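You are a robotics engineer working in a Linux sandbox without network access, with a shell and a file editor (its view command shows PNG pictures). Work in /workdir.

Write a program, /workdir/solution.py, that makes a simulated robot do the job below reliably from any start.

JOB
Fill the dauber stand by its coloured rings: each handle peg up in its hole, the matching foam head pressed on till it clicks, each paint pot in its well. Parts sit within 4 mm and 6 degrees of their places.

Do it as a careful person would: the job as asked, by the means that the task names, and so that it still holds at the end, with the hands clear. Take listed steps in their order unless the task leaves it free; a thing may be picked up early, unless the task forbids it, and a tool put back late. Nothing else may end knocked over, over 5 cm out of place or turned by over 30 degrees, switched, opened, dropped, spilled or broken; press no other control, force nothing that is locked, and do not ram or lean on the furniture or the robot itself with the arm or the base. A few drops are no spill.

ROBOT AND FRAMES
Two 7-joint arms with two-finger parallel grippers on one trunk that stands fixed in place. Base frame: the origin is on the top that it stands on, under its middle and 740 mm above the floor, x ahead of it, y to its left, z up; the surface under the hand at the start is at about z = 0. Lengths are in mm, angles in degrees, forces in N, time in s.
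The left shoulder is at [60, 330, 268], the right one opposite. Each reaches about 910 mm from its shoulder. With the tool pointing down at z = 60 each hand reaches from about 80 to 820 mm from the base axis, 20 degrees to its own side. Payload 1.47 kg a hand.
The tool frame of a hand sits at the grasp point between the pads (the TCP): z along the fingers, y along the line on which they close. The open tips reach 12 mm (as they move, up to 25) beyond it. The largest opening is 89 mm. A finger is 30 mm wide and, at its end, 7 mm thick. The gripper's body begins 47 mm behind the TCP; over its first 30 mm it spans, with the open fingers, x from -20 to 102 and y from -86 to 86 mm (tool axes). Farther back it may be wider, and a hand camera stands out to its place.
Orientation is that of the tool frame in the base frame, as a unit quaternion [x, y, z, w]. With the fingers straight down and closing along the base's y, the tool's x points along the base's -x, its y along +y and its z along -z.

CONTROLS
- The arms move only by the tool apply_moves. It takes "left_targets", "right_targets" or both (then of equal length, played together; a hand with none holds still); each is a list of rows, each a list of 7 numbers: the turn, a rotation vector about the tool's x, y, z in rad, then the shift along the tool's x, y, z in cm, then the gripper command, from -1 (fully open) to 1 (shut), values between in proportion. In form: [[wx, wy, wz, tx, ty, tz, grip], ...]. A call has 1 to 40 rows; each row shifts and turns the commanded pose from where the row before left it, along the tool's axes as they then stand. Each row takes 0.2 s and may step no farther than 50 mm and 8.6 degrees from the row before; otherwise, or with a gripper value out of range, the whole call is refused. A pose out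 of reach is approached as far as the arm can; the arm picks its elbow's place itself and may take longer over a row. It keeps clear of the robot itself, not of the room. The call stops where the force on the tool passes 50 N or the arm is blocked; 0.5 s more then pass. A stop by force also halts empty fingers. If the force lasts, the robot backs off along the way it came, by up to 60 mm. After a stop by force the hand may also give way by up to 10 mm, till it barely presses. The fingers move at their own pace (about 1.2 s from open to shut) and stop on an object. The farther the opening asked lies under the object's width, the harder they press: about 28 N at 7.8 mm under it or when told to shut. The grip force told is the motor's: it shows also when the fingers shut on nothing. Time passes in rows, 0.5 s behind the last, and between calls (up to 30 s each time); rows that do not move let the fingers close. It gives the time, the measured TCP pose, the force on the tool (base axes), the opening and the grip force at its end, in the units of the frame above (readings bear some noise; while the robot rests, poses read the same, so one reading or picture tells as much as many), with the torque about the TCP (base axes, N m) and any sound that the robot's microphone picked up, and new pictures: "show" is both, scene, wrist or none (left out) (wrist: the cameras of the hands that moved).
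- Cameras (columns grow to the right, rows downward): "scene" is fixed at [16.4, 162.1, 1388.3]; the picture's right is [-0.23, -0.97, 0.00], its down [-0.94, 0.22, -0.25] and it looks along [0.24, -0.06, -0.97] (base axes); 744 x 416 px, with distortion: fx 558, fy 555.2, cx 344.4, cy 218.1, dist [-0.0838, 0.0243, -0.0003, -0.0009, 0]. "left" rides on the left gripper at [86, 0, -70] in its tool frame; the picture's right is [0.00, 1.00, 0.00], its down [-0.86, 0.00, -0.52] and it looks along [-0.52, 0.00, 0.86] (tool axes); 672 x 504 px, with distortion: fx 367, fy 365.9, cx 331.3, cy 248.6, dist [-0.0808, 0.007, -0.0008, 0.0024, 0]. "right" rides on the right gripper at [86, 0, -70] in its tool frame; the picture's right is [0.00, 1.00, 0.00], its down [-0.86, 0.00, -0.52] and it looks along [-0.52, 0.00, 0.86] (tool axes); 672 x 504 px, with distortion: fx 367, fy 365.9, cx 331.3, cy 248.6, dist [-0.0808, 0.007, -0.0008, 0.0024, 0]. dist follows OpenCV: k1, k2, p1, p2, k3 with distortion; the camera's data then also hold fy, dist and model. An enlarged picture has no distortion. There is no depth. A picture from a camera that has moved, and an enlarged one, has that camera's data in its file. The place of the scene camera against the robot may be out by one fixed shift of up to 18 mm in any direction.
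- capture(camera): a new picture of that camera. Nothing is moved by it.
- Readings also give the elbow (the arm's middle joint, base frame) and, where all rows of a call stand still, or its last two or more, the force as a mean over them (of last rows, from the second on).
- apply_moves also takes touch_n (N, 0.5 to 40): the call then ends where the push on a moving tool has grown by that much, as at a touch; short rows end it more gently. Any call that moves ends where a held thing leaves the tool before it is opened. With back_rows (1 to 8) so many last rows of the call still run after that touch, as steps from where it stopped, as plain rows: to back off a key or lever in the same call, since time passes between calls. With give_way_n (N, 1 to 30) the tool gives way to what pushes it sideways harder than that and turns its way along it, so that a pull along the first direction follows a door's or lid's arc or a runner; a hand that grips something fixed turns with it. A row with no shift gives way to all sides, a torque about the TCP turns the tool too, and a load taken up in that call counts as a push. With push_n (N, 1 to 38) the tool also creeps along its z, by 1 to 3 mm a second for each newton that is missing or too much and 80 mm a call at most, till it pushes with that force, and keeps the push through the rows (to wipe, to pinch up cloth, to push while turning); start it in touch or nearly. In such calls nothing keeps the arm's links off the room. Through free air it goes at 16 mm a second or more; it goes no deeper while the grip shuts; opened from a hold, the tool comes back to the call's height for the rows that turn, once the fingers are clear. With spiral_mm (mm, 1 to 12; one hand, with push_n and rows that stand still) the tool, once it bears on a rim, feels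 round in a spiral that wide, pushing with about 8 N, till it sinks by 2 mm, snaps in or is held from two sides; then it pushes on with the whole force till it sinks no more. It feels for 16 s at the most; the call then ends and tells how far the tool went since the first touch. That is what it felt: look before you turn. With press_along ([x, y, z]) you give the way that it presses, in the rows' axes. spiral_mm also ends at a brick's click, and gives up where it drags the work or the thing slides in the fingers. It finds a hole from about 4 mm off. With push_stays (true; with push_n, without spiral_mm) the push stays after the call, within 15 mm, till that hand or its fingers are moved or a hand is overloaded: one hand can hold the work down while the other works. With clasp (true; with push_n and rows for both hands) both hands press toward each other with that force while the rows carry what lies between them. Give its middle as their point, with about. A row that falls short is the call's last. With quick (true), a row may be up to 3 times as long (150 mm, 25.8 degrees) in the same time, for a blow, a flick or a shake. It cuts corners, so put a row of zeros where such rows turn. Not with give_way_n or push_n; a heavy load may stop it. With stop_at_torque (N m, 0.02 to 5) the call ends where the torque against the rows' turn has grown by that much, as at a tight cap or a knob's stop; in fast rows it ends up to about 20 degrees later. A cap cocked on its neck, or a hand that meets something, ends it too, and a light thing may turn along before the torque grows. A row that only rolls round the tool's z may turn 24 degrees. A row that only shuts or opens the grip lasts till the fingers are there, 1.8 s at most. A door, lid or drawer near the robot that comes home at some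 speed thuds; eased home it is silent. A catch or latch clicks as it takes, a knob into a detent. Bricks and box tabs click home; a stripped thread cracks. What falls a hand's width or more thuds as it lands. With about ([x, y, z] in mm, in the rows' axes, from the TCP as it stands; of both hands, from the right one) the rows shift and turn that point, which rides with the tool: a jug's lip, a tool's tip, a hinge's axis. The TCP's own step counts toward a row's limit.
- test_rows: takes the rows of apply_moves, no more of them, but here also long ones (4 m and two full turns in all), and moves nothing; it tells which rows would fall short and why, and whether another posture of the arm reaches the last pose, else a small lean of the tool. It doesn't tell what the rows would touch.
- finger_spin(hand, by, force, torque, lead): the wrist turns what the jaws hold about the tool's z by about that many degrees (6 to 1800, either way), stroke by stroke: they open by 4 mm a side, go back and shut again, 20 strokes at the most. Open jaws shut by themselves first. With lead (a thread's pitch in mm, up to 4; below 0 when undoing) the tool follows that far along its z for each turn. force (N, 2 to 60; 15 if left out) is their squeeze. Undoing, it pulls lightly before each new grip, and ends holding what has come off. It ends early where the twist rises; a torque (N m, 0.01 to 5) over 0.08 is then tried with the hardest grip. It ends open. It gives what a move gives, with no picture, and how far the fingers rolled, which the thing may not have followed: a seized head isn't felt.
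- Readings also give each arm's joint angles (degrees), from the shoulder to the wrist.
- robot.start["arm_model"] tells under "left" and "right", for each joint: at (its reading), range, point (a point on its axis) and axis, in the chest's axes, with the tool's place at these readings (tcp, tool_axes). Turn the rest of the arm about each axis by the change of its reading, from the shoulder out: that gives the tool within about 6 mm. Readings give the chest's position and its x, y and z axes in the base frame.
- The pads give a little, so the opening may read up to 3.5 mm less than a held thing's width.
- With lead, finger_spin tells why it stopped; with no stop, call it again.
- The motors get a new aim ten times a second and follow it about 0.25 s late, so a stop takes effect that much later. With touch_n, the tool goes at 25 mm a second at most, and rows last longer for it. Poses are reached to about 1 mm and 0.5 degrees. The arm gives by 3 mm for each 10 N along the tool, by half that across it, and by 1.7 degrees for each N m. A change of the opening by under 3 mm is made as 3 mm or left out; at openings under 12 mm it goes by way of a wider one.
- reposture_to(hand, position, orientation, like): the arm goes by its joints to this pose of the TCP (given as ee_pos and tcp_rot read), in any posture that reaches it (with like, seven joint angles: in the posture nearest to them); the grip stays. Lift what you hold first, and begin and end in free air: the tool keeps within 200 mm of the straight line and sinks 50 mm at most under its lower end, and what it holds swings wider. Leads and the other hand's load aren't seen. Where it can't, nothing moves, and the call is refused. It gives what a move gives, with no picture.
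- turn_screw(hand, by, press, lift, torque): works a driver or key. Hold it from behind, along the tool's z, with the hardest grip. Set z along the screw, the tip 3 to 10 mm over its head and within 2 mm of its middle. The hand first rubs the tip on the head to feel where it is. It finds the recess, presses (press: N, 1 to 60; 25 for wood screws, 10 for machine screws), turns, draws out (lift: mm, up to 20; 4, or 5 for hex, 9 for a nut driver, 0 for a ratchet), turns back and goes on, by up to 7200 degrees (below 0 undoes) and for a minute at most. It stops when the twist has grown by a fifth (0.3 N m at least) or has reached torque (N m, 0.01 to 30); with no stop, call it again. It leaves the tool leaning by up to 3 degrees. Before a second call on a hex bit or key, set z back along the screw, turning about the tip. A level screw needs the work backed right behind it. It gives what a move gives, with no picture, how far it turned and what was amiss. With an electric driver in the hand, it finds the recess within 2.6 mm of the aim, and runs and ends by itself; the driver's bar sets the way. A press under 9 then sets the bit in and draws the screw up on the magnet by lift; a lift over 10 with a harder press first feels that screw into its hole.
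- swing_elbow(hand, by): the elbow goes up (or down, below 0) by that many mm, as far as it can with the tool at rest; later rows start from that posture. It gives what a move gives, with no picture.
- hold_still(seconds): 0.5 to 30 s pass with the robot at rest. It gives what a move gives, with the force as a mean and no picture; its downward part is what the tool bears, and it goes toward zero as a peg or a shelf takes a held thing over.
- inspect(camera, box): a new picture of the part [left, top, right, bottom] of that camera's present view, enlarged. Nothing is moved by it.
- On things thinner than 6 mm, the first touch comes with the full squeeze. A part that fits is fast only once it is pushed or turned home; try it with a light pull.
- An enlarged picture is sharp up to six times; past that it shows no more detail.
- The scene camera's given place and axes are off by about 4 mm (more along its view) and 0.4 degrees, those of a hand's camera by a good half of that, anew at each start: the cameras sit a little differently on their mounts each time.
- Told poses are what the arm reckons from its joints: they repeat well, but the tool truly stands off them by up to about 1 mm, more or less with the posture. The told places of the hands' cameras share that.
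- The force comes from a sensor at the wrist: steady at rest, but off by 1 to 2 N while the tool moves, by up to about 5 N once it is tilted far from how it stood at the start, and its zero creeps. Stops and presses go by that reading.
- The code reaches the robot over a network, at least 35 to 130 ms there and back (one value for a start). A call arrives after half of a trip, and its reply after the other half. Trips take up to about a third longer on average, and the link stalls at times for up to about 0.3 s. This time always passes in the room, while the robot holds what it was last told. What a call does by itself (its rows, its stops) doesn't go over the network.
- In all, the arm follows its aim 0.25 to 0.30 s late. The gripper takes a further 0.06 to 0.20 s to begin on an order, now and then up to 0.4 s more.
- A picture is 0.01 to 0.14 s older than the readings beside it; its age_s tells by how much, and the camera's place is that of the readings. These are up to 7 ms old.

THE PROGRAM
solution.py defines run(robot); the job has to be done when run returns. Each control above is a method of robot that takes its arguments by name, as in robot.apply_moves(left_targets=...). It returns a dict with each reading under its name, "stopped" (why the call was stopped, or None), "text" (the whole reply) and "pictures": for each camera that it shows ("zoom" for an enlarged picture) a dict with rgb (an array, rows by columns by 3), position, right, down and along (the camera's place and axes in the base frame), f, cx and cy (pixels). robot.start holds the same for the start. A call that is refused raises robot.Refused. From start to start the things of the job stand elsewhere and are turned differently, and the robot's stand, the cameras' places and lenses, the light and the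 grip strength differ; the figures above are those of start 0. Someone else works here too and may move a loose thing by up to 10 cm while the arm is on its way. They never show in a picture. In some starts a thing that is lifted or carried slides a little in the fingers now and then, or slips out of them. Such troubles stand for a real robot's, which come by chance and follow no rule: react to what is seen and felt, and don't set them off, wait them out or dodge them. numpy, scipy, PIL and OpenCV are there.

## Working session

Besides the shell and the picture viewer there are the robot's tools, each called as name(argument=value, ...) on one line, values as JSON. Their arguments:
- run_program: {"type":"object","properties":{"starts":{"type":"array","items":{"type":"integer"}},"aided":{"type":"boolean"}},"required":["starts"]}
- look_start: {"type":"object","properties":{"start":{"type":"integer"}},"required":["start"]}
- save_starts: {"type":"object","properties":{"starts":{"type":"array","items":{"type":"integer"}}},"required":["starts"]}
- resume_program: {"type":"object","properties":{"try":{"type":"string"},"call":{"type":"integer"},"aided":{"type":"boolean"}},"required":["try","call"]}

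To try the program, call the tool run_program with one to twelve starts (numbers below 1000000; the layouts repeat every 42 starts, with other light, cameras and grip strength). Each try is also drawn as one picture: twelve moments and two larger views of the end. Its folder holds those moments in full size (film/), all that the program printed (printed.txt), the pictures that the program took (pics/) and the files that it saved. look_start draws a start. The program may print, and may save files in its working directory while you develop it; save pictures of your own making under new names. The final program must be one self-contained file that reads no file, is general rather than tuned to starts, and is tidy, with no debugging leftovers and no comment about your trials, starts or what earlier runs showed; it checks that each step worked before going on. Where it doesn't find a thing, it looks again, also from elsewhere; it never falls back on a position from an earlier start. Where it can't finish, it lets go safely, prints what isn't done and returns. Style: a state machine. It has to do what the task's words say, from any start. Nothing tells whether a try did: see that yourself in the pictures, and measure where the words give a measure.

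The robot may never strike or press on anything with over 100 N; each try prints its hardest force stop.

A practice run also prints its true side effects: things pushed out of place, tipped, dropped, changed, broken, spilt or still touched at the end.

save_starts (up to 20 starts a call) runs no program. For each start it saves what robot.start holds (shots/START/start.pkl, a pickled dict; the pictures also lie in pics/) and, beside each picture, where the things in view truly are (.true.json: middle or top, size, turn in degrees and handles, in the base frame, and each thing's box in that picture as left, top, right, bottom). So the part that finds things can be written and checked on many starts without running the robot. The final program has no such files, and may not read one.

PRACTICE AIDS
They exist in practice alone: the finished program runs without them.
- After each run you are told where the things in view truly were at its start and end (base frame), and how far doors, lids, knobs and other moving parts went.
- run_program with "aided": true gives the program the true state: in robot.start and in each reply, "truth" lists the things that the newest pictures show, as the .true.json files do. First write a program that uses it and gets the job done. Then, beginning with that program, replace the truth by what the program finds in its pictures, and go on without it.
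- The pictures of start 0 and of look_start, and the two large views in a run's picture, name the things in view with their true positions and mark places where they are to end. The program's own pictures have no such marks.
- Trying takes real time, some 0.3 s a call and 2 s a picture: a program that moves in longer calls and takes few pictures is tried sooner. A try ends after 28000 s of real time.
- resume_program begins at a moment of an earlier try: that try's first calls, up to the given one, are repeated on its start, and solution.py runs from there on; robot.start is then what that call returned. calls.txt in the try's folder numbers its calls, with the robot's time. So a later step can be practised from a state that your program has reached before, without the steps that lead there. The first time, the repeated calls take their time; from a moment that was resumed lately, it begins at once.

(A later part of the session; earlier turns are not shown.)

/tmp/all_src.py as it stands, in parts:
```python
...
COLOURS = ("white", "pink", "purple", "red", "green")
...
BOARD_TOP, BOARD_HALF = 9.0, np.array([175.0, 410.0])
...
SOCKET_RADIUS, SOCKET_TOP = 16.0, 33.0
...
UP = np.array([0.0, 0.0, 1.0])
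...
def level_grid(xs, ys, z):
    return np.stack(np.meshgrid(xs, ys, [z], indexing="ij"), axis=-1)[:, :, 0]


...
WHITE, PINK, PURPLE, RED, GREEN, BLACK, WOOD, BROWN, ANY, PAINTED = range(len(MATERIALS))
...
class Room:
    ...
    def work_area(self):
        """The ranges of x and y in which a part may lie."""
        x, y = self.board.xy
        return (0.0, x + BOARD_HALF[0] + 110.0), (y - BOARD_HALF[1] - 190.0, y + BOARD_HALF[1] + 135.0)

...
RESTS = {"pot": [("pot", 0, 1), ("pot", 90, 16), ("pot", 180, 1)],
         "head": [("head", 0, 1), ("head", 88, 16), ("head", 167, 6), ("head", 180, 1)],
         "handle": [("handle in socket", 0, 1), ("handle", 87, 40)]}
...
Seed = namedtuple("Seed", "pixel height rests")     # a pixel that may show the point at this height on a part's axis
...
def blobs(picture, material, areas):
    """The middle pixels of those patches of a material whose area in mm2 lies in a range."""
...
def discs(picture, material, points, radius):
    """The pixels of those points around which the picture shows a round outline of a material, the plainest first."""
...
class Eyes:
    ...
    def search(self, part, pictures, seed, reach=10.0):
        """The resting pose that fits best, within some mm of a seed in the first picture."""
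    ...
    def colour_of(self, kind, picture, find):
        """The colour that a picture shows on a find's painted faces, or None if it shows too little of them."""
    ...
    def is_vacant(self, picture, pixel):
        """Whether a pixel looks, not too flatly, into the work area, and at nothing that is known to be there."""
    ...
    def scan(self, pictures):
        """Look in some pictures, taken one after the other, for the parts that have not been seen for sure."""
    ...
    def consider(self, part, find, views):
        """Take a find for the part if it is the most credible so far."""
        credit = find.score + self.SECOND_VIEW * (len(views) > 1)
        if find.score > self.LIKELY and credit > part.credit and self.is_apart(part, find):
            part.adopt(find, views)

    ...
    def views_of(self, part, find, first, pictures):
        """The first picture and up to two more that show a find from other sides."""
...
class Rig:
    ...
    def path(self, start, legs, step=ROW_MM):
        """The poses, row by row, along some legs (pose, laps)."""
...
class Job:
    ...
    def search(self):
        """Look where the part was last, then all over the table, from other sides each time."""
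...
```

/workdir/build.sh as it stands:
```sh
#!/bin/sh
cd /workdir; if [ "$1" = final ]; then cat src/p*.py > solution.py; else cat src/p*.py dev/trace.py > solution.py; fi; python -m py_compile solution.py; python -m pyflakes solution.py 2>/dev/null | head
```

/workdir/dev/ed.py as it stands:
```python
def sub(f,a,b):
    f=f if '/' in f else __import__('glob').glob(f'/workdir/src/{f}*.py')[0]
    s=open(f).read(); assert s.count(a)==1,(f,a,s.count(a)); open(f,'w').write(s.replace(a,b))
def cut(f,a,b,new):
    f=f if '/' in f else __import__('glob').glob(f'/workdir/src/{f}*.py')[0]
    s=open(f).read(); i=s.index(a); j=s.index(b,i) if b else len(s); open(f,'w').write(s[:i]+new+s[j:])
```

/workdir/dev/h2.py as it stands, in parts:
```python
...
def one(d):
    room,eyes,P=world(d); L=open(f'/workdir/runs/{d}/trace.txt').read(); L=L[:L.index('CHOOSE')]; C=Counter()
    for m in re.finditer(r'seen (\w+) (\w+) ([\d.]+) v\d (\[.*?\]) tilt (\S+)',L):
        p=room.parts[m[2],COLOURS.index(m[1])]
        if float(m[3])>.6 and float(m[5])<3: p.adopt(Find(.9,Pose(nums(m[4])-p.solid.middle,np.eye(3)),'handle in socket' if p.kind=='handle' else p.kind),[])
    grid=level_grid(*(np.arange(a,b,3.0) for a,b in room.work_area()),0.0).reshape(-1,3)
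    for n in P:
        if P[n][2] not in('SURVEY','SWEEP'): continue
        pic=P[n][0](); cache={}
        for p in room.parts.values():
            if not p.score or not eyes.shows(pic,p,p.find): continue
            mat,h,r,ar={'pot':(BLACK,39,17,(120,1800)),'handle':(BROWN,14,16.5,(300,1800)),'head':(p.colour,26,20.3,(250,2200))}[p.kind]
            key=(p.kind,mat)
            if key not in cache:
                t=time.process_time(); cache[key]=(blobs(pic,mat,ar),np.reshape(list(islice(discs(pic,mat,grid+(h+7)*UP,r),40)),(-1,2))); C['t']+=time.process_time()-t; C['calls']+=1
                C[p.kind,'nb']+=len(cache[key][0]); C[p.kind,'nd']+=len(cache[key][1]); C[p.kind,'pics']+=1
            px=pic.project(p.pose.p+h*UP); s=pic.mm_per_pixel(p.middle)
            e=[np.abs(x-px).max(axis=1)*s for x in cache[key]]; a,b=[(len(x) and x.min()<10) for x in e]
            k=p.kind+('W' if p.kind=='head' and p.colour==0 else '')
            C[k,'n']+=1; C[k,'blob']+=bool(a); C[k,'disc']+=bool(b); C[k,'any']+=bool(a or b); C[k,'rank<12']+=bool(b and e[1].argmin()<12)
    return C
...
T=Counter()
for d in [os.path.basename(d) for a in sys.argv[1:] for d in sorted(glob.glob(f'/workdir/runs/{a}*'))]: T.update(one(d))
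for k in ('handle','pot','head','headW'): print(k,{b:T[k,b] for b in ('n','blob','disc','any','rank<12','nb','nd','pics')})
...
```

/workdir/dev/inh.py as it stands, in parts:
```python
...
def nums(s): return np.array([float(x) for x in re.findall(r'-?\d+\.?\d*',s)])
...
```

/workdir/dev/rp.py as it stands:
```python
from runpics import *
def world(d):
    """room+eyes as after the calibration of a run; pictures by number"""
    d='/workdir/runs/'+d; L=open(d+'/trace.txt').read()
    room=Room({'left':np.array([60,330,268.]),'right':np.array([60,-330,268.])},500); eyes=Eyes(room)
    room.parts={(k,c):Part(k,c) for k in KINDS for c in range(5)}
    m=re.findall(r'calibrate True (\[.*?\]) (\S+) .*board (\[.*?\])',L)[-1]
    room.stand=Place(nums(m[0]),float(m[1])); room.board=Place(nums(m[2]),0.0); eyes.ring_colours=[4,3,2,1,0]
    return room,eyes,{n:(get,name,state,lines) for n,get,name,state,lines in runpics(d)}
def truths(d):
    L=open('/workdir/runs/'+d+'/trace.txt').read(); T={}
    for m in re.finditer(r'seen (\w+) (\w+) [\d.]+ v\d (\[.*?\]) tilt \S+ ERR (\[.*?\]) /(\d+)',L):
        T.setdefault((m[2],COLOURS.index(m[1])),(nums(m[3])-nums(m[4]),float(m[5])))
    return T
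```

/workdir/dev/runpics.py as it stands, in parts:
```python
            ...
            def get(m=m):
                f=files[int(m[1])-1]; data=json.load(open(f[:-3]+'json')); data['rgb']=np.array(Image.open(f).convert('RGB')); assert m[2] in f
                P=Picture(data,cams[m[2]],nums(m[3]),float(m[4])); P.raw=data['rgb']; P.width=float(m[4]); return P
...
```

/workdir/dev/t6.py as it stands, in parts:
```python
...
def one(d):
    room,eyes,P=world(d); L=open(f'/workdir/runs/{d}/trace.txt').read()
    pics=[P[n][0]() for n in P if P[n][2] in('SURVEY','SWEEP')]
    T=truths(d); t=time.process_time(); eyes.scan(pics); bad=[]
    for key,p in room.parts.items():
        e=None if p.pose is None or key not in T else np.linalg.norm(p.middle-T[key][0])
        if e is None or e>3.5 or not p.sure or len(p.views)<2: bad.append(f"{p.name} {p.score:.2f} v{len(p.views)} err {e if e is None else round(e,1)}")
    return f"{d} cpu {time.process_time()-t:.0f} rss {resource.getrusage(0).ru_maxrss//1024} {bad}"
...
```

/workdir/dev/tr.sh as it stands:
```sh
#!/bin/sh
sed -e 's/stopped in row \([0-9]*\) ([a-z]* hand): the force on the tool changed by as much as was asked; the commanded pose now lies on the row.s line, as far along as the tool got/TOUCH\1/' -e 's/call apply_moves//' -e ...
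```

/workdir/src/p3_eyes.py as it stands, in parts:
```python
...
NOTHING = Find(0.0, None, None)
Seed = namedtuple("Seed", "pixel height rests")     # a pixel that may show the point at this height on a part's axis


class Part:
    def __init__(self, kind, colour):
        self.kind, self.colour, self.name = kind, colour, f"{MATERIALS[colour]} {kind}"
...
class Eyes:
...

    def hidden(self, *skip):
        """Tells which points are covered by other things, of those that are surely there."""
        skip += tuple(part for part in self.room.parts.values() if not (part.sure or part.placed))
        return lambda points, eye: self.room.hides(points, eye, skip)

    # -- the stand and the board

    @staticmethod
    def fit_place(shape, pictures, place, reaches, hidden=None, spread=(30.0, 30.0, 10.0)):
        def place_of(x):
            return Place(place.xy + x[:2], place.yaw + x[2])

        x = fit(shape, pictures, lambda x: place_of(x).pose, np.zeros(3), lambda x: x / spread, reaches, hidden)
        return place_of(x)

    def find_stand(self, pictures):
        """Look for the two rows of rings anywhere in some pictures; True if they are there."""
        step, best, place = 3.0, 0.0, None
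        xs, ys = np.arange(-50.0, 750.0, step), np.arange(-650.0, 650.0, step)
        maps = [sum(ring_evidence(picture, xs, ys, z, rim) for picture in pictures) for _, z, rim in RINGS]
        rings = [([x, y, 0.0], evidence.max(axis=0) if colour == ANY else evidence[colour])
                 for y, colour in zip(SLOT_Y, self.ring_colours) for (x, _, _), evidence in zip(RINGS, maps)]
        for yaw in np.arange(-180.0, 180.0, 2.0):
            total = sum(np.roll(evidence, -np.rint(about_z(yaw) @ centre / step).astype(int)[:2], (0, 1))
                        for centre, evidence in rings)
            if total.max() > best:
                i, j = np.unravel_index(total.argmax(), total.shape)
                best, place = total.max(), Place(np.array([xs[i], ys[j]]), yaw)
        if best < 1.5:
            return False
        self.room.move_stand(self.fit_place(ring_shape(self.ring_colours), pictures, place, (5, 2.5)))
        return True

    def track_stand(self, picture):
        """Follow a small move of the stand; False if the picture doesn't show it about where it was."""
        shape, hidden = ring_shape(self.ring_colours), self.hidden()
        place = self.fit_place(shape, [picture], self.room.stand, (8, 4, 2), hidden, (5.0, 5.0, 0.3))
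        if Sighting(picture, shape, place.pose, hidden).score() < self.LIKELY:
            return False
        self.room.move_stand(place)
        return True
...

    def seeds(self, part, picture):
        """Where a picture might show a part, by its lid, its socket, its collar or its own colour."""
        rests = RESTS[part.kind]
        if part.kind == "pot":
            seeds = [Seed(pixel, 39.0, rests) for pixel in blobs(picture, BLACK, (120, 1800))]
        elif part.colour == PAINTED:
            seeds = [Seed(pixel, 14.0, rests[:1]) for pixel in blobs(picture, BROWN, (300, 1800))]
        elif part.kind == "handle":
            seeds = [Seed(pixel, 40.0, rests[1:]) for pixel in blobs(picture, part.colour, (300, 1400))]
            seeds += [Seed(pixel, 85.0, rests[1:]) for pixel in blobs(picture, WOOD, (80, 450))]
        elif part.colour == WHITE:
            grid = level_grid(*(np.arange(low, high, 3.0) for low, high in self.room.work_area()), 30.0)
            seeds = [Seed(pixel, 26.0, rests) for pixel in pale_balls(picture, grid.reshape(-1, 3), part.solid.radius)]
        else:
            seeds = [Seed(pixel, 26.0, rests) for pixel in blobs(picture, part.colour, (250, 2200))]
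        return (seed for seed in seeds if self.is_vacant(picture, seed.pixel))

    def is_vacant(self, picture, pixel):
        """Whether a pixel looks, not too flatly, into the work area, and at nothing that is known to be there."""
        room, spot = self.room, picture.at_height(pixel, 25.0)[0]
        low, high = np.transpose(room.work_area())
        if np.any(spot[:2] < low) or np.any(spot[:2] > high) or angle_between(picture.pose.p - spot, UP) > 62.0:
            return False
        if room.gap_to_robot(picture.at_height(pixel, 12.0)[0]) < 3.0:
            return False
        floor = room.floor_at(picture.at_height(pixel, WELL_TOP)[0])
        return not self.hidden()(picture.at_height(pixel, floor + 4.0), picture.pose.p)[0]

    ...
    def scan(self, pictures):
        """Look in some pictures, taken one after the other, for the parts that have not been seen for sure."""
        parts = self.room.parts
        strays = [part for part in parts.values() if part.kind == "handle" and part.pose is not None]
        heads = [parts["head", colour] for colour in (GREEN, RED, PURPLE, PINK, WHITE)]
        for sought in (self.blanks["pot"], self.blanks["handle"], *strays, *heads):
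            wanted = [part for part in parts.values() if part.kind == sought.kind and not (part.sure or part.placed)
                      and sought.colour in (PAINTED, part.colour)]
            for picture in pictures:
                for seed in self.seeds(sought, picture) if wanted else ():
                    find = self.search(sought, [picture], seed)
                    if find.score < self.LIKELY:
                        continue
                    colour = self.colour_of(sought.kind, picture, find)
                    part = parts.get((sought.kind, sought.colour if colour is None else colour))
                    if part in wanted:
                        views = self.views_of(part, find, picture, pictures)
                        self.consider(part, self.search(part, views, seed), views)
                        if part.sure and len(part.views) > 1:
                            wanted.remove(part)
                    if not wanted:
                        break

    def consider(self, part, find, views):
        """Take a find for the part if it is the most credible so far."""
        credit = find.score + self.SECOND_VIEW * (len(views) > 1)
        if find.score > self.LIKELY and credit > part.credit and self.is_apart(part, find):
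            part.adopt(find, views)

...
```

```bash
cd /workdir; cat > /tmp/e1.py <<'EOF'
from ed import *
cut('p3','    def seeds(self','    def is_vacant','''    @staticmethod
    def marks(part):
        """What gives a part away: its lid, its socket, its collar or its own colour."""
        rests = RESTS[part.kind]
        if part.kind == "pot":
            return [Mark(BLACK, 39.0, (120, 1800), 17.0, rests)]
        if part.kind == "head":
            return [Mark(part.colour, 26.0, (250, 2200), part.solid.radius, rests)]
        if part.colour == PAINTED:
            return [Mark(BROWN, 14.0, (300, 1800), SOCKET_RADIUS, rests[:1])]
        return [Mark(part.colour, 40.0, (300, 1400), None, rests[1:]), Mark(WOOD, 85.0, (80, 450), None, rests[1:])]

    def seeds(self, part, pictures, by_outline):
        """Where some pictures might show a part, (picture, seed): by patches of colour, or by round outlines."""
        grid = level_grid(*(np.arange(low, high, 3.0) for low, high in self.room.work_area()), 0.0).reshape(-1, 3)
        for picture, mark in product(pictures, self.marks(part)):
            if not by_outline:
                pixels = blobs(picture, mark.material, mark.areas)
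            elif mark.radius:
                pixels = discs(picture, mark.material, grid + (mark.height + BOARD_TOP / 2) * UP, mark.radius)
            else:
                continue
            for pixel in islice((pixel for pixel in pixels if self.is_vacant(picture, pixel)), 10 if by_outline else 40):
                yield picture, Seed(pixel, mark.height, mark.rests)

''')
cut('p3','        for sought in (self.blanks["pot"]','    def consider','''        for by_outline, sought in product((False, True), (self.blanks["pot"], self.blanks["handle"], *strays, *heads)):
            wanted = [part for part in parts.values() if part.kind == sought.kind and not (part.sure or part.placed)
                      and sought.colour in (PAINTED, part.colour)]
            for picture, seed in self.seeds(sought, pictures, by_outline) if wanted else ():
                find = self.search(sought, [picture], seed)
                if find.score < self.LIKELY:
                    continue
                colour = self.colour_of(sought.kind, picture, find)
                part = parts.get((sought.kind, sought.colour if colour is None else colour))
                if part in wanted:
                    views = self.views_of(part, find, picture, pictures)
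                    self.consider(part, self.search(part, views, seed), views)
                    if part.sure and len(part.views) > 1:
                        wanted.remove(part)
                if not wanted:
                    break

''')
sub('p3','''on a part's axis

''','''on a part's axis
# A telltale patch on a part: its material, its height on the axis, its least and most area, and its radius if it is round.
Mark = namedtuple("Mark", "material height areas radius rests")

''')
EOF
PYTHONPATH=dev python /tmp/e1.py; ./build.sh; cd dev; cat > t7.py <<'EOF'
"""replay the sweep's scan of some runs, against what the run itself later measured"""
from rp import *
def one(d):
    room,eyes,P=world(d); L=open(f'/workdir/runs/{d}/trace.txt').read()
    pics=[P[n][0]() for n in P if P[n][2] in('SURVEY','SWEEP')]; T={}
    for m in re.finditer(r'APPROACH (\w+) (\w+) t[^\n]*\n(?:   [^\n]*\n)*?    examine True \S+ [\w ]+ v\d (\[.*?\])',L): T.setdefault((m[2],COLOURS.index(m[1])),nums(m[3]))
    t=time.process_time(); eyes.scan(pics); bad=[]
    for key,p in room.parts.items():
        e=None if p.pose is None or key not in T else np.linalg.norm(p.middle-T[key])
        if e is None or e>3.5 or not p.sure or len(p.views)<2: bad.append(f"{p.name} {p.score:.2f} v{len(p.views)} err {e if e is None else round(e,1)}")
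    return f"{d} cpu {time.process_time()-t:.0f} {bad}"
for d in [os.path.basename(d) for a in sys.argv[1:] for d in sorted(glob.glob(f'/workdir/runs/{a}*'))]: print(one(d),flush=True)
EOF
sleep 200; cat /tmp/sim_all.txt | cut -c1-160 | tail -n +9
```

```text
8 t 388 rep 5 cpu 17 l18 l0 l12 l24 l18 r0 r12 r24 r12 r24 r24 r24 r24 l24 l24
9 t 406 rep 8 cpu 19 l12 l0 l0 l12 l12 l0 l12 r0 r0 l24 r24 r24 r24 r24 l24
10 t 432 rep 7 cpu 30 l12 l0 l0 l12 l12 r0 r12 r0 r124L r-55S r0 r24 r24 r24 r24 l24 l24
11 t 413 rep 11 cpu 20 l12 l0 l0 l18 l24 r12 r24 l24 r12 r18 r24 r18 r24 l24 l24
12 t 386 rep 6 cpu 20 l12 l0 l0 l12 l12 r0 r18 r0 r18 r18 r24 r24 r24 l24 l24
13 t 421 rep 7 cpu 24 l0 l0 l0 l12 l12 r0 r18 r24 r0 r12 r18 r24 r-62S l24 l24 l24
14 t 401 rep 5 cpu 15 l12 l0 l0 l0 l0 l0 l0 l12 r0 r18 r18 r24 r24 r24 l18
15 t 401 rep 7 cpu 17 l12 l0 l0 l0 l0 l0 l12 r12 r12 r24 r24 r24 r24 r24 l18
16 t 416 rep 9 cpu 20 l12 l0 l0 l18 l24 r12 r35 r24 r12 r18 r24 l24 l24 r24 l24
17 t 444 rep 8 cpu 29 l0 l0 l0 l18 l18 r0 r18 r0 r12 r-62S r24 r18 r24 r0S l24 l24 r18
      1x [] a view is left out: no way for the left hand
18 t 407 rep 7 cpu 15 l12 l0 l0 l12 l12 r0 r12 r24 r0 l24 l24 r24 r24 r24 r24
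19 t 435 rep 6 cpu 26 l12 l0 l0 l12 l12 r0 r12 l24S l0 r0 r24 r18 r24 r-62S r24 l24 l18
20 t 384 rep 7 cpu 17 l12 l0 l0 l12 l12 r0 r12 r0 r18 r12 r24 r18 r24 l24 l24
21 t 395 rep 8 cpu 16 l12 l0 l0 l12 l12 r0 r12 r0 r12 r24 r24 r24 r18 l24 l24
22 t 444 rep 6 cpu 31 l12 l0 l0 l12 l12 r0 r-134L r-62S r0 r0 r18 r24 r24 r24 r-62S r24 l24 l18
23 t 388 rep 6 cpu 15 l12 l0 l0 l12 l12 r0 r12 r0 r18 r12 r18 r24 r24 l24 l24
24 t 392 rep 5 cpu 16 l12 l0 l0 l0 l0 l0 l35 r0 r12 r24 r24 r24 r18 l18 l24
25 t 396 rep 9 cpu 19 l12 l0 l0 l18 l24 r18 r24 r12 r12 r24 r18 r24 l24 l24 r24
26 t 432 rep 5 cpu 29 l12 l0 l0 l12 l12 r0 r12 r0 r18 r18 r24 r18 r24 l24 l89L l-62S l24
27 t 405 rep 12 cpu 23 l12 l0 l0 l18 l18 r0 r12 r0 r18 r12 r18 l24 l24 r24 r18
      1x [] a view is left out: no way for the left hand
```

```bash
cd /workdir/dev; sleep 240; cat /tmp/sim_all.txt | cut -c1-160 | tail -n +25; OMP_NUM_THREADS=1 timeout 330 python t7.py 029
```

```text
23 t 388 rep 6 cpu 15 l12 l0 l0 l12 l12 r0 r12 r0 r18 r12 r18 r24 r24 l24 l24
24 t 392 rep 5 cpu 16 l12 l0 l0 l0 l0 l0 l35 r0 r12 r24 r24 r24 r18 l18 l24
25 t 396 rep 9 cpu 19 l12 l0 l0 l18 l24 r18 r24 r12 r12 r24 r18 r24 l24 l24 r24
26 t 432 rep 5 cpu 29 l12 l0 l0 l12 l12 r0 r12 r0 r18 r18 r24 r18 r24 l24 l89L l-62S l24
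27 t 405 rep 12 cpu 23 l12 l0 l0 l18 l18 r0 r12 r0 r18 r12 r18 l24 l24 r24 r18
      1x [] a view is left out: no way for the left hand
28 t 438 rep 5 cpu 25 l12 l0 l0 l12 l12 r0 r12 r124L l-62S l0 r0 r18 r24 r24 r24 l24 l24
29 t 394 rep 7 cpu 18 l12 l0 l12 l24 l24 r12 r18 r12 r24 r24 r24 r24 r24 r24 l24
30 t 433 rep 8 cpu 27 l0 l0 l0 l12 l12 l89L r-55S r0 r0 r18 r0 r18 r24 r18 r24 l35 l24
31 t 397 rep 6 cpu 17 l18 l12 l12 l24 l18 r0 r24 r12 r24 r24 r18 r24 r24 l24 l18
32 t 387 rep 6 cpu 15 l12 l0 l0 l12 l12 r0 r18 r0 r12 r35 r18 r24 r24 l24 l24
33 t 410 rep 9 cpu 26 l0 l0 l12 l12 l18 r24 r0 r0 r12 r0 r24 r18 r18 r0S l24 l24
      1x [] a view is left out: no way for the left hand
34 t 431 rep 6 cpu 24 l12 l0 l0 l12 l12 r0 r24 r0 r24 r-124L r-62S r0 r24 r24 r24 l24 l24
35 t 386 rep 7 cpu 16 l12 l0 l0 l12 l12 r0 r18 r0 r12 r12 r24 r24 r24 l24 l24
36 t 417 rep 12 cpu 25 l0 l0 l0 l12 l12 r24 r0 r24 r0 r0S r0 r24 r24 l24 l24 l18
37 t 443 rep 12 cpu 27 l0 l0 l0 l12 l18 r12 r24 r12 r0 r12 l24 l24 r24 r0S l24 r24
      1x [] a view is left out: no way for the left hand
38 t 383 rep 7 cpu 20 l12 l0 l0 l12 l12 r0 r0 r12 r18 r18 r24 r24 r18 l18 l24
39 t 431 rep 10 cpu 27 l12 l0 l0 l12 l12 r0 l18 r0 r12 r-144L r-55S r0 r18 r24 r24 l24 l24
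40 t 383 rep 5 cpu 16 l0 l0 l0 l12 l12 r12 r0 r18 r0 r12 r24 r18 r24 l24 l24
41 t 383 rep 5 cpu 14 l12 l0 l0 l12 l12 r0 r12 r0 r24 r18 r24 r24 r24 l24 l24
029_start2021 cpu 42 ['purple pot 0.80 v3 err 78.4']
029_start2025 cpu 27 []
029_start2030 cpu 17 ['purple head 0.77 v3 err 93.1']
029_start2031 cpu 16 []
029_start2040 cpu 15 []
029_start2053 cpu 46 []
```

run_program(starts=[2067,2072,2082,2017,2019,2024])

```text
start 2067: the program ran to its end; ended at 568 s after 448 calls; force stops 0; side effects: none; picture: runs/031_start2067/film.png
truly, at the start (base frame, mm): white dauber handle middle [337.0, 298.0, 57.0], turned -90.0 degrees; white paint pot middle [337.0, -290.0, 32.0], turned -90.0 degrees; pink dauber handle middle [255.0, 298.0, 57.0], turned -90.0 degrees; pink paint pot middle [414.0, 217.0, 32.0], turned -112.0 degrees; purple dauber handle middle [337.0, 374.0, 57.0], turned -90.0 degrees; purple paint pot middle [425.0, -108.0, 32.0], turned 138.0 degrees; red dauber handle middle [255.0, 450.0, 57.0], turned -90.0 degrees; red paint pot middle [365.0, 463.0, 32.0], turned -89.0 degrees; green dauber handle middle [255.0, 374.0, 57.0], turned -90.0 degrees; green paint pot middle [457.0, -166.0, 32.0], turned -72.0 degrees; white foam head middle [161.0, -269.0, 21.0], turned 104.0 degrees; pink foam head middle [348.0, -207.0, 30.0], turned 5.0 degrees; purple foam head middle [79.0, -66.0, 21.0], turned -51.0 degrees; red foam head middle [229.0, -29.0, 30.0], turned 16.0 degrees; green foam head middle [337.0, -138.0, 30.0], turned -90.0 degrees; dauber stand middle [318.0, 80.0, 29.0], turned -90.0 degrees
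truly, at the end (base frame, mm): white dauber handle middle [347.0, 208.0, 65.0], turned -90.0 degrees; white paint pot middle [292.0, 208.0, 38.0], turned 15.0 degrees; pink dauber handle middle [347.0, 144.0, 65.0], turned -59.0 degrees; pink paint pot middle [292.0, 144.0, 38.0], turned 38.0 degrees; purple dauber handle middle [347.0, 80.0, 65.0], turned -105.0 degrees; purple paint pot middle [292.0, 80.0, 38.0], turned 18.0 degrees; red dauber handle middle [347.0, 16.0, 65.0], turned -90.0 degrees; red paint pot middle [292.0, 16.0, 38.0], turned -179.0 degrees; green dauber handle middle [347.0, -48.0, 65.0], turned -60.0 degrees; green paint pot middle [292.0, -48.0, 38.0], turned 18.0 degrees; white foam head middle [347.0, 208.0, 124.0], turned 119.0 degrees; pink foam head middle [347.0, 144.0, 124.0], turned 80.0 degrees; purple foam head middle [347.0, 80.0, 124.0], turned 9.0 degrees; red foam head middle [347.0, 16.0, 124.0], turned 30.0 degrees; green foam head middle [347.0, -48.0, 125.0], turned -60.0 degrees; lilac t-shirt middle [165.0, -636.0, 32.0], its own corners (two of the hem, then the upper outer ends) [[119.0, -633.0, 2.0], [164.0, -650.0, 1.0], [214.0, -714.0, 1.0], [155.0, -529.0, 4.0]], the middle of its top edge [216.0, -610.0, 2.0], 21% lying open
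grasp: the fingers missed the green pot
the green pot is not where it was seen
The stand is filled.

start 2072: the program ran to its end; ended at 557 s after 445 calls; force stops 0; side effects: none; picture: runs/031_start2072/film.png
truly, at the start (base frame, mm): white dauber handle middle [337.0, 398.0, 57.0], turned -90.0 degrees; white paint pot middle [337.0, -190.0, 32.0], turned -90.0 degrees; pink dauber handle middle [255.0, 398.0, 57.0], turned -90.0 degrees; pink paint pot middle [471.0, 313.0, 32.0], turned -29.0 degrees; purple dauber handle middle [337.0, 474.0, 57.0], turned -90.0 degrees; purple paint pot middle [414.0, -5.0, 32.0], turned -156.0 degrees; red dauber handle middle [255.0, 550.0, 57.0], turned -90.0 degrees; red paint pot middle [394.0, 512.0, 32.0], turned -32.0 degrees; green dauber handle middle [255.0, 474.0, 57.0], turned -90.0 degrees; green paint pot middle [414.0, -64.0, 32.0], turned 132.0 degrees; white foam head middle [103.0, -133.0, 21.0], turned 153.0 degrees; pink foam head middle [337.0, -114.0, 30.0], turned -90.0 degrees; purple foam head middle [122.0, -1.0, 21.0], turned -32.0 degrees; red foam head middle [208.0, 3.0, 30.0], turned 89.0 degrees; green foam head middle [320.0, -16.0, 30.0], turned 174.0 degrees; dauber stand middle [318.0, 180.0, 29.0], turned -90.0 degrees
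truly, at the end (base frame, mm): white paint pot middle [292.0, 308.0, 38.0], turned -30.0 degrees; pink dauber handle middle [347.0, 244.0, 65.0], turned -75.0 degrees; pink paint pot middle [292.0, 244.0, 38.0], turned -119.0 degrees; purple dauber handle middle [347.0, 180.0, 65.0], turned -105.0 degrees; purple paint pot middle [292.0, 180.0, 38.0], turned 98.0 degrees; red dauber handle middle [347.0, 116.0, 65.0], turned -121.0 degrees; red paint pot middle [292.0, 116.0, 38.0], turned 74.0 degrees; green dauber handle middle [347.0, 52.0, 65.0], turned -106.0 degrees; green paint pot middle [292.0, 52.0, 38.0], turned 162.0 degrees; white foam head middle [347.0, 307.0, 125.0], turned 3.0 degrees; pink foam head middle [347.0, 244.0, 124.0], turned -46.0 degrees; purple foam head middle [347.0, 180.0, 124.0], turned -15.0 degrees; red foam head middle [347.0, 116.0, 124.0], turned 105.0 degrees; green foam head middle [347.0, 52.0, 124.0], turned -171.0 degrees; lilac t-shirt middle [165.0, -536.0, 32.0], its own corners (two of the hem, then the upper outer ends) [[119.0, -533.0, 2.0], [164.0, -550.0, 1.0], [214.0, -614.0, 1.0], [155.0, -429.0, 4.0]], the middle of its top edge [216.0, -510.0, 2.0], 21% lying open; printing block middle [50.0, -720.0, 14.0], turned 98.0 degrees
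The stand is filled.

start 2082: the program ran to its end; ended at 545 s after 435 calls; force stops 0; side effects: none; picture: runs/031_start2082/film.png
truly, at the start (base frame, mm): white dauber handle middle [337.0, 398.0, 57.0], turned -90.0 degrees; white paint pot middle [383.0, -211.0, 32.0], turned 75.0 degrees; pink dauber handle middle [255.0, 398.0, 57.0], turned -90.0 degrees; pink paint pot middle [427.0, 298.0, 32.0], turned 62.0 degrees; purple dauber handle middle [337.0, 474.0, 57.0], turned -90.0 degrees; purple paint pot middle [400.0, -40.0, 32.0], turned -42.0 degrees; red dauber handle middle [255.0, 550.0, 57.0], turned -90.0 degrees; red paint pot middle [348.0, 524.0, 32.0], turned 58.0 degrees; green dauber handle middle [255.0, 474.0, 57.0], turned -90.0 degrees; green paint pot middle [455.0, -124.0, 32.0], turned 37.0 degrees; white foam head middle [85.0, -172.0, 21.0], turned -60.0 degrees; pink foam head middle [337.0, -114.0, 30.0], turned -90.0 degrees; purple foam head middle [226.0, -150.0, 30.0], turned -119.0 degrees; red foam head middle [91.0, -4.0, 21.0], turned -168.0 degrees; green foam head middle [337.0, -38.0, 30.0], turned -90.0 degrees; dauber stand middle [318.0, 180.0, 29.0], turned -90.0 degrees
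truly, at the end (base frame, mm): white paint pot middle [292.0, 308.0, 38.0], turned 150.0 degrees; pink dauber handle middle [347.0, 244.0, 65.0], turned -75.0 degrees; pink paint pot middle [292.0, 244.0, 38.0], turned -59.0 degrees; purple dauber handle middle [347.0, 180.0, 65.0], turned -119.0 degrees; purple paint pot middle [292.0, 180.0, 38.0], turned -177.0 degrees; red dauber handle middle [347.0, 116.0, 65.0], turned -105.0 degrees; red paint pot middle [292.0, 117.0, 38.0], turned 148.0 degrees; green paint pot middle [292.0, 53.0, 38.0], turned 97.0 degrees; white foam head middle [347.0, 308.0, 124.0], turned 165.0 degrees; pink foam head middle [347.0, 244.0, 124.0], turned -135.0 degrees; purple foam head middle [347.0, 180.0, 124.0], turned 151.0 degrees; red foam head middle [347.0, 116.0, 124.0], turned -123.0 degrees; green foam head middle [347.0, 52.0, 124.0], turned -90.0 degrees; lilac t-shirt middle [165.0, -536.0, 32.0], its own corners (two of the hem, then the upper outer ends) [[119.0, -533.0, 2.0], [164.0, -550.0, 1.0], [214.0, -614.0, 1.0], [155.0, -429.0, 4.0]], the middle of its top edge [216.0, -510.0, 2.0], 21% lying open; printing block middle [50.0, -720.0, 14.0], turned 98.0 degrees
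The stand is filled.

start 2017: the program ran to its end; ended at 756 s after 524 calls; force stops 0; side effects: none; picture: runs/031_start2017/film.png
truly, at the start (base frame, mm): white dauber handle middle [337.0, 398.0, 57.0], turned -90.0 degrees; white paint pot middle [332.0, -270.0, 17.0], turned -2.0 degrees; pink dauber handle middle [255.0, 398.0, 57.0], turned -90.0 degrees; pink paint pot middle [465.0, 336.0, 32.0], turned 169.0 degrees; purple dauber handle middle [337.0, 474.0, 57.0], turned -90.0 degrees; purple paint pot middle [449.0, -21.0, 32.0], turned 117.0 degrees; red dauber handle middle [255.0, 550.0, 57.0], turned -90.0 degrees; red paint pot middle [360.0, 550.0, 32.0], turned -94.0 degrees; green dauber handle middle [255.0, 474.0, 57.0], turned -90.0 degrees; green paint pot middle [431.0, -142.0, 32.0], turned 154.0 degrees; white foam head middle [127.0, -177.0, 21.0], turned -167.0 degrees; pink foam head middle [337.0, -114.0, 30.0], turned -90.0 degrees; purple foam head middle [99.0, 21.0, 21.0], turned -30.0 degrees; red foam head middle [106.0, 116.0, 21.0], turned -119.0 degrees; green foam head middle [337.0, -38.0, 30.0], turned -90.0 degrees; dauber stand middle [318.0, 180.0, 29.0], turned -90.0 degrees
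truly, at the end (base frame, mm): white dauber handle middle [347.0, 308.0, 65.0], turned -106.0 degrees; white paint pot middle [292.0, 308.0, 38.0], turned 105.0 degrees; pink dauber handle middle [347.0, 244.0, 65.0], turned -75.0 degrees; pink paint pot middle [292.0, 245.0, 38.0], turned 34.0 degrees; purple dauber handle middle [347.0, 180.0, 65.0], turned -105.0 degrees; purple paint pot middle [292.0, 180.0, 38.0], turned 117.0 degrees; red dauber handle middle [347.0, 116.0, 65.0], turned -106.0 degrees; red paint pot middle [292.0, 116.0, 38.0], turned 86.0 degrees; green dauber handle middle [347.0, 52.0, 65.0], turned 180.0 degrees; green paint pot middle [293.0, 52.0, 38.0], turned -160.0 degrees; white foam head middle [347.0, 308.0, 124.0], turned -61.0 degrees; pink foam head middle [347.0, 244.0, 124.0], turned -154.0 degrees; purple foam head middle [347.0, 180.0, 124.0], turned 29.0 degrees; red foam head middle [347.0, 116.0, 125.0], turned -119.0 degrees; green foam head middle [347.0, 52.0, 124.0], turned -90.0 degrees; lilac t-shirt middle [165.0, -536.0, 32.0], its own corners (two of the hem, then the upper outer ends) [[119.0, -533.0, 2.0], [165.0, -550.0, 1.0], [214.0, -614.0, 1.0], [155.0, -429.0, 4.0]], the middle of its top edge [216.0, -510.0, 2.0], 21% lying open
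the white head is not where it was seen
the pink pot is not where it was seen
carry: the right arm was stopped on its way: stopped in row 15 (right hand): the held thing left the tool; the commanded pose is now the measured one
The stand is filled.

start 2019: the program ran to its end; ended at 677 s after 528 calls; force stops 0; side effects: none; picture: runs/031_start2019/film.png
truly, at the start (base frame, mm): white dauber handle middle [337.0, 298.0, 57.0], turned -90.0 degrees; white paint pot middle [335.0, -320.0, 32.0], turned -111.0 degrees; pink dauber handle middle [255.0, 298.0, 57.0], turned -90.0 degrees; pink paint pot middle [417.0, 181.0, 32.0], turned -177.0 degrees; purple dauber handle middle [337.0, 374.0, 57.0], turned -90.0 degrees; purple paint pot middle [419.0, -138.0, 32.0], turned -90.0 degrees; red dauber handle middle [255.0, 450.0, 57.0], turned -90.0 degrees; red paint pot middle [394.0, 432.0, 32.0], turned -58.0 degrees; green dauber handle middle [255.0, 374.0, 57.0], turned -90.0 degrees; green paint pot middle [441.0, -280.0, 32.0], turned -122.0 degrees; white foam head middle [254.0, -311.0, 30.0], turned -139.0 degrees; pink foam head middle [335.0, -254.0, 30.0], turned 42.0 degrees; purple foam head middle [49.0, -192.0, 21.0], turned -156.0 degrees; red foam head middle [224.0, -132.0, 30.0], turned 180.0 degrees; green foam head middle [337.0, -138.0, 30.0], turned -90.0 degrees; dauber stand middle [318.0, 80.0, 29.0], turned -90.0 degrees
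truly, at the end (base frame, mm): white dauber handle middle [347.0, 208.0, 65.0], turned -90.0 degrees; white paint pot middle [292.0, 208.0, 38.0], turned -41.0 degrees; pink dauber handle middle [347.0, 144.0, 65.0], turned -44.0 degrees; pink paint pot middle [292.0, 144.0, 38.0], turned -27.0 degrees; purple dauber handle middle [347.0, 80.0, 65.0], turned -105.0 degrees; purple paint pot middle [292.0, 80.0, 38.0], turned -180.0 degrees; red dauber handle middle [347.0, 16.0, 65.0], turned -105.0 degrees; red paint pot middle [292.0, 17.0, 38.0], turned -148.0 degrees; green dauber handle middle [347.0, -48.0, 65.0], turned -60.0 degrees; green paint pot middle [292.0, -48.0, 38.0], turned -77.0 degrees; white foam head middle [347.0, 208.0, 124.0], turned 132.0 degrees; pink foam head middle [347.0, 144.0, 124.0], turned 27.0 degrees; purple foam head middle [346.0, 80.0, 124.0], turned 24.0 degrees; red foam head middle [347.0, 16.0, 124.0], turned -165.0 degrees; green foam head middle [347.0, -48.0, 124.0], turned -75.0 degrees; lilac t-shirt middle [165.0, -636.0, 32.0], its own corners (two of the hem, then the upper outer ends) [[119.0, -633.0, 2.0], [164.0, -650.0, 1.0], [214.0, -714.0, 1.0], [155.0, -529.0, 4.0]], the middle of its top edge [216.0, -610.0, 2.0], 21% lying open
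grasp: the right arm was stopped on its way: stopped in row 4 (right hand): the held thing left the tool; the commanded pose is now the measured one
The stand is filled.

start 2024: the program ran to its end; ended at 610 s after 460 calls; force stops 0; side effects: none; picture: runs/031_start2024/film.png
truly, at the start (base frame, mm): white dauber handle middle [287.0, 248.0, 57.0], turned -90.0 degrees; white paint pot middle [304.0, -342.0, 32.0], turned 4.0 degrees; pink dauber handle middle [205.0, 248.0, 57.0], turned -90.0 degrees; pink paint pot middle [415.0, 198.0, 32.0], turned -113.0 degrees; purple dauber handle middle [287.0, 324.0, 57.0], turned -90.0 degrees; purple paint pot middle [396.0, -174.0, 32.0], turned 75.0 degrees; red dauber handle middle [205.0, 400.0, 57.0], turned -90.0 degrees; red paint pot middle [308.0, 382.0, 32.0], turned 2.0 degrees; green dauber handle middle [205.0, 324.0, 57.0], turned -90.0 degrees; green paint pot middle [389.0, -245.0, 32.0], turned -26.0 degrees; white foam head middle [3.0, -180.0, 21.0], turned -104.0 degrees; pink foam head middle [287.0, -264.0, 30.0], turned -90.0 degrees; purple foam head middle [208.0, -225.0, 30.0], turned -50.0 degrees; red foam head middle [157.0, -126.0, 30.0], turned -100.0 degrees; green foam head middle [287.0, -188.0, 30.0], turned -90.0 degrees; dauber stand middle [268.0, 30.0, 29.0], turned -90.0 degrees
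truly, at the end (base frame, mm): white paint pot middle [242.0, 158.0, 38.0], turned 108.0 degrees; pink dauber handle middle [297.0, 94.0, 65.0], turned -59.0 degrees; pink paint pot middle [242.0, 95.0, 38.0], turned 7.0 degrees; purple dauber handle middle [297.0, 30.0, 65.0], turned -165.0 degrees; purple paint pot middle [242.0, 30.0, 38.0], turned -165.0 degrees; red dauber handle middle [297.0, -34.0, 65.0], turned -90.0 degrees; red paint pot middle [242.0, -34.0, 38.0], turned -103.0 degrees; green dauber handle middle [297.0, -98.0, 65.0], turned -59.0 degrees; green paint pot middle [242.0, -97.0, 38.0], turned 33.0 degrees; white foam head middle [297.0, 158.0, 124.0], turned -104.0 degrees; pink foam head middle [297.0, 94.0, 124.0], turned -15.0 degrees; purple foam head middle [297.0, 30.0, 124.0], turned 9.0 degrees; red foam head middle [297.0, -34.0, 124.0], turned -84.0 degrees; green foam head middle [297.0, -98.0, 124.0], turned -89.0 degrees; lilac t-shirt middle [115.0, -686.0, 32.0], its own corners (two of the hem, then the upper outer ends) [[69.0, -683.0, 2.0], [114.0, -700.0, 1.0], [164.0, -764.0, 1.0], [105.0, -579.0, 4.0]], the middle of its top edge [166.0, -660.0, 2.0], 21% lying open
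The stand is filled.
```

```bash
cd /workdir; python dev/sm.py 031; grep -c test_rows runs/031*/trace.txt; grep -B8 -A32 "fingers missed" runs/031_start2067/trace.txt | dev/tr.sh | cut -c1-190
```

```text
031_start2017 seen 15 END 755.6 cpu 144.163077862 | sweep white head 0.47 v3; in_hand pink handle 0.37; in_hand purple handle 0.39; release purple handle 0.41/0.66; examine white head 0.00; search white head; examine white head 0.47; examine pink pot 0.00; search pink pot; search white pot
031_start2019 seen 15 END 677.1 cpu 72.29889004 | in_hand pink handle 0.41; in_hand purple handle 0.39; release purple handle 0.44/0.67; search green pot; pink pot 3 tries
031_start2024 seen 15 END 610.4 cpu 71.305940465 | sweep red pot 0.57 v3; in_hand white handle 0.42; examine white head 0.54; green pot 4 tries; white pot 4 tries; pink pot 3 tries
031_start2067 seen 15 END 568.3 cpu 60.607774823 | in_hand pink handle 0.44; examine green pot 0.00
031_start2072 seen 15 END 556.7 cpu 52.461603047 | in_hand purple handle 0.43; examine white head 0.49; pink pot 4 tries
031_start2082 seen 15 END 545.0 cpu 59.349792794 | in_hand pink handle 0.44; release purple handle 0.44/0.66; release green handle 0.43/0.66; examine white head 0.45; examine pink pot 0.47
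runs/031_start2017/trace.txt:0
runs/031_start2019/trace.txt:0
runs/031_start2024/trace.txt:0
runs/031_start2067/trace.txt:0
runs/031_start2072/trace.txt:0
runs/031_start2082/trace.txt:0
 pic 53 right [288.2, 79.4, 112.4] w 49.6 yaw 0 lean 24 track 0.4 0.00
 at_home purple pot 0.89 share 0.83 [291.7 79.1 37.5] tilt 0.1
APPROACH green pot t 480.6
 plan right pitch 24.0 HOME at 35.0
 pic 54 right [447.9, -134.8, 116.8] w 49.6 yaw -75 lean 24 track 0.5 0.47
 examine True 0.86 pot v3 [ 456.7 -166.3 31.6] tilt 0.1
 >> grasp: the fingers missed the green pot
 !! SETBACK
RECOVER green pot t 495.2
APPROACH white pot t 495.2
 plan right pitch 24.0 HOME at 35.0
 pic 55 right [346.3, -259.2, 115.7] w 49.6 yaw -105 lean 24 track 1.6 0.17
 examine True 0.82 pot v2 [ 336.7 -290.6 31.2] tilt 0.1
 pic 56 right [285.6, 207.6, 93.2] w 34.0 yaw 0 lean 24 track 2.6 0.16
 in_hand 0.83 foot [14.8 -0.1 42. ] was [14.4 -0. 42.3] axis [-23.4 -0. ] was [-23.1 0. ] [289.2 207.5 71.3] tilt 0.2
 track_stand True [318.52, 79.79] 0.19
 sink_to [ 0.1 -0.2 0. ] t 517.5
 {'touch_n': 5.0} t 519.6 stopped: TOUCH7 [] z [288.5 207.6 59.4] w 34.0 F [0.0, -0.6, 0.6]
 pic 57 right [288.6, 208.3, 113.4] w 49.6 yaw 0 lean 24 track 0.7 0.00
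 at_home white pot 0.83 share 0.82 [292. 207.7 37.5] tilt 0.1
APPROACH green pot t 522.9
 plan right pitch 18.0 HOME at 35.0
 pic 58 right [449.9, -142.5, 120.8] w 49.6 yaw -75 lean 18 track 0.7 0.28
 examine False 0.00 pot v0 [ 456.7 -166.3 31.6] tilt 0.1
 >> the green pot is not where it was seen
APPROACH green pot t 529.1
 plan right pitch 18.0 HOME at 35.0
 pic 59 right [392.3, -212.3, 119.7] w 49.6 yaw -90 lean 18 track 0.7 0.48
 examine True 0.88 pot v1 [ 391.7 -236.6 31.5] tilt 0.2
```

```bash
cd /workdir; for r in 2017 2019; do echo == $r; grep -B7 -A40 ">> .*held thing left" runs/031_start$r/trace.txt | dev/tr.sh | cut -c1-190; done
```

```text
== 2017
APPROACH white pot t 591.2
 plan right pitch -62.0 STANDING at 35.0
 pic 62 right [327.7, -319.3, 94.0] w 50.1 yaw 88 lean 29 track 1.5 0.36
 examine True 0.82 pot v3 [ 331. -269.9 16.6] tilt 90.1
 {} t 616.9 stopped: stopped in row 15 (right hand): the held thing left the tool; the commanded pose is now the measured one [] z [ 334.2 -150.5 81.9] w 26.0 F [0.4, 0.1, 0.1]
 >> carry: the right arm was stopped on its way: stopped in row 15 (right hand): the held thing left the tool; the commanded pose is now the measured one
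 !! SETBACK
RECOVER white pot t 616.9
SEARCH white pot t 616.9
 pic 63 right [342.1, -126.3, 192.5] w 88.8 yaw -105 lean -9 track 0.6 0.21
 at_home white pot 0.00 share 0.00 [294.2 309. 37.5] tilt 0.0
 pic 64 right [359.5, -168.8, 193.2] w 88.8 yaw 145 lean -9 track 0.6 0.21
APPROACH red pot t 627.7
 plan left pitch 24.0 HOME at 35.0
 call reposture_to {'hand': 'right'} t 634.9 stopped: None [] z [ 329.8 -719.8 320.1] w 88.8 F [0.1, -0.2, 0.3]
 pic 65 left [391.9, 550.8, 116.7] w 49.7 yaw -180 lean 24 track 1.0 0.26
 examine True 0.69 pot v3 [359.3 550.1 31.7] tilt 0.1
 pic 66 left [288.1, 116.1, 89.2] w 34.1 yaw -0 lean 24 track 2.2 0.03
 in_hand 0.66 foot [14.2 -0.1 41.5] was [14.2 -0. 42. ] axis [-23. 0.2] was [-23.3 0. ] [291.9 116.1 68. ] tilt 0.4
 track_stand True [318.29, 180.15] 0.14
 sink_to [0.4 0.2 0.1] t 658.6
 {'touch_n': 5.0} t 660.7 stopped: TOUCH7 [] z [289.1 116. 59.4] w 34.1 F [-0.3, -0.3, 0.1]
 pic 67 left [289.0, 116.5, 113.2] w 49.7 yaw 0 lean 24 track 0.5 0.00
 at_home red pot 0.84 share 0.83 [292.6 116.3 38.1] tilt 0.1
APPROACH white pot t 664.0
 plan right pitch -62.0 STANDING at 35.0
 call reposture_to {'hand': 'left'} t 675.6 stopped: None [] z [329.9 575. 320.3] w 88.8 F [-0.2, -0.2, -0.3]
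 pic 68 right [289.0, -102.6, 101.0] w 50.1 yaw -63 lean 30 track 1.6 0.27
 examine True 0.82 pot v1 [ 312. -149.1 25.7] tilt 90.1
 call reposture_to {'hand': 'right'} t 701.5 stopped: None [] z [ 352.9 -102.8 230. ] w 33.5 F [-0.1, -0.6, -0.9]
 pic 69 right [352.6, -102.8, 78.9] w 33.5 yaw -60 lean -62 track 0.4 0.09
 in_hand 0.80 foot [-26.2 0. 31.9] was [-26.4 -0. 31.1] axis [50.4 0.4] was [50.7 0. ] [344.8 -89.1 63.4] tilt 0.8
SET_DOWN white pot t 704.1
 {'touch_n': 4.0} t 707.4 stopped: TOUCH13 [] z [ 352.8 -103.4 47.1] w 33.5 F [-0.2, -0.3, 0.1]
== 2019
APPROACH green pot t 431.0
 plan right pitch 24.0 HOME at 35.0
 pic 48 right [441.0, -246.9, 116.9] w 49.6 yaw -90 lean 24 track 0.5 0.17
 examine True 0.89 pot v2 [ 440.9 -279.4 31.6] tilt 0.1
 {} t 446.9 stopped: stopped in row 4 (right hand): the held thing left the tool; the commanded pose is now the measured one [] z [ 441.1 -246. 117.6] w 25.6 F [0.0, 0.0, 0.2]
 >> grasp: the right arm was stopped on its way: stopped in row 4 (right hand): the held thing left the tool; the commanded pose is now the measured one
 !! SETBACK
RECOVER green pot t 446.9
SEARCH green pot t 446.9
 pic 49 right [444.0, -227.0, 189.6] w 88.8 yaw -105 lean -9 track 0.6 0.04
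APPROACH white pot t 449.9
 plan right pitch 24.0 HOME at 35.0
 pic 50 right [326.7, -288.2, 117.1] w 49.6 yaw -75 lean 24 track 0.3 0.07
 examine True 0.85 pot v2 [ 334.8 -320. 31.4] tilt 0.1
 call reposture_to {'hand': 'right'} t 470.3 stopped: None [] z [287.6 207.6 229.7] w 33.6 F [0.2, 0.1, 0.0]
 pic 51 right [286.9, 207.9, 91.2] w 33.6 yaw 0 lean 24 track 0.4 0.12
 in_hand 0.71 foot [14.5 -0.2 41.4] was [13.9 -0. 41.7] axis [-23.5 0.1] was [-23.3 0. ] [290.6 207.7 70. ] tilt 0.1
 track_stand True [317.97, 80.26] 0.23
 sink_to [0.1 0.4 0.6] t 476.7
 {'touch_n': 5.0} t 478.9 stopped: TOUCH8 [] z [287.7 208.6 58.6] w 33.6 F [0.3, -0.2, 0.9]
 pic 52 right [287.1, 208.5, 112.6] w 49.6 yaw 0 lean 24 track 0.6 0.00
 at_home white pot 0.82 share 0.82 [291.3 208.4 37.4] tilt 0.1
APPROACH pink pot t 482.4
 plan left pitch 18.0 HOME at 35.0
 call reposture_to {'hand': 'right'} t 490.5 stopped: None [] z [ 329.6 -720.1 319.8] w 88.8 F [0.4, 0.1, 0.0]
 pic 53 left [433.6, 199.9, 119.3] w 49.6 yaw -135 lean 18 track 0.9 0.07
 examine True 0.67 pot v3 [417.1 180.8 31.9] tilt 0.5
 pic 54 left [288.8, 143.3, 90.9] w 33.6 yaw 15 lean 18 track 0.9 0.15
 in_hand 0.84 foot [10. 0.1 43.3] was [ 9.8 0. 43.1] axis [-17.9 -0. ] was [-17.5 -0. ] [292.6 144.4 69.1] tilt 0.2
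 track_stand True [318.73, 80.05] 0.12
 sink_to [ 0.1 -0.3 -0.4] t 515.6
 {'touch_n': 5.0} t 517.1 stopped: TOUCH4 [] z [288.7 142.1 68.8] w 33.6 F [-0.3, -0.3, -0.5]
 sink_to [ 0.1 0.4 -0.6] t 520.2
 {'touch_n': 5.0} t 521.7 stopped: TOUCH4 [] z [289.1 142.9 69.3] w 33.6 F [-0.7, -0.6, 0.0]
```

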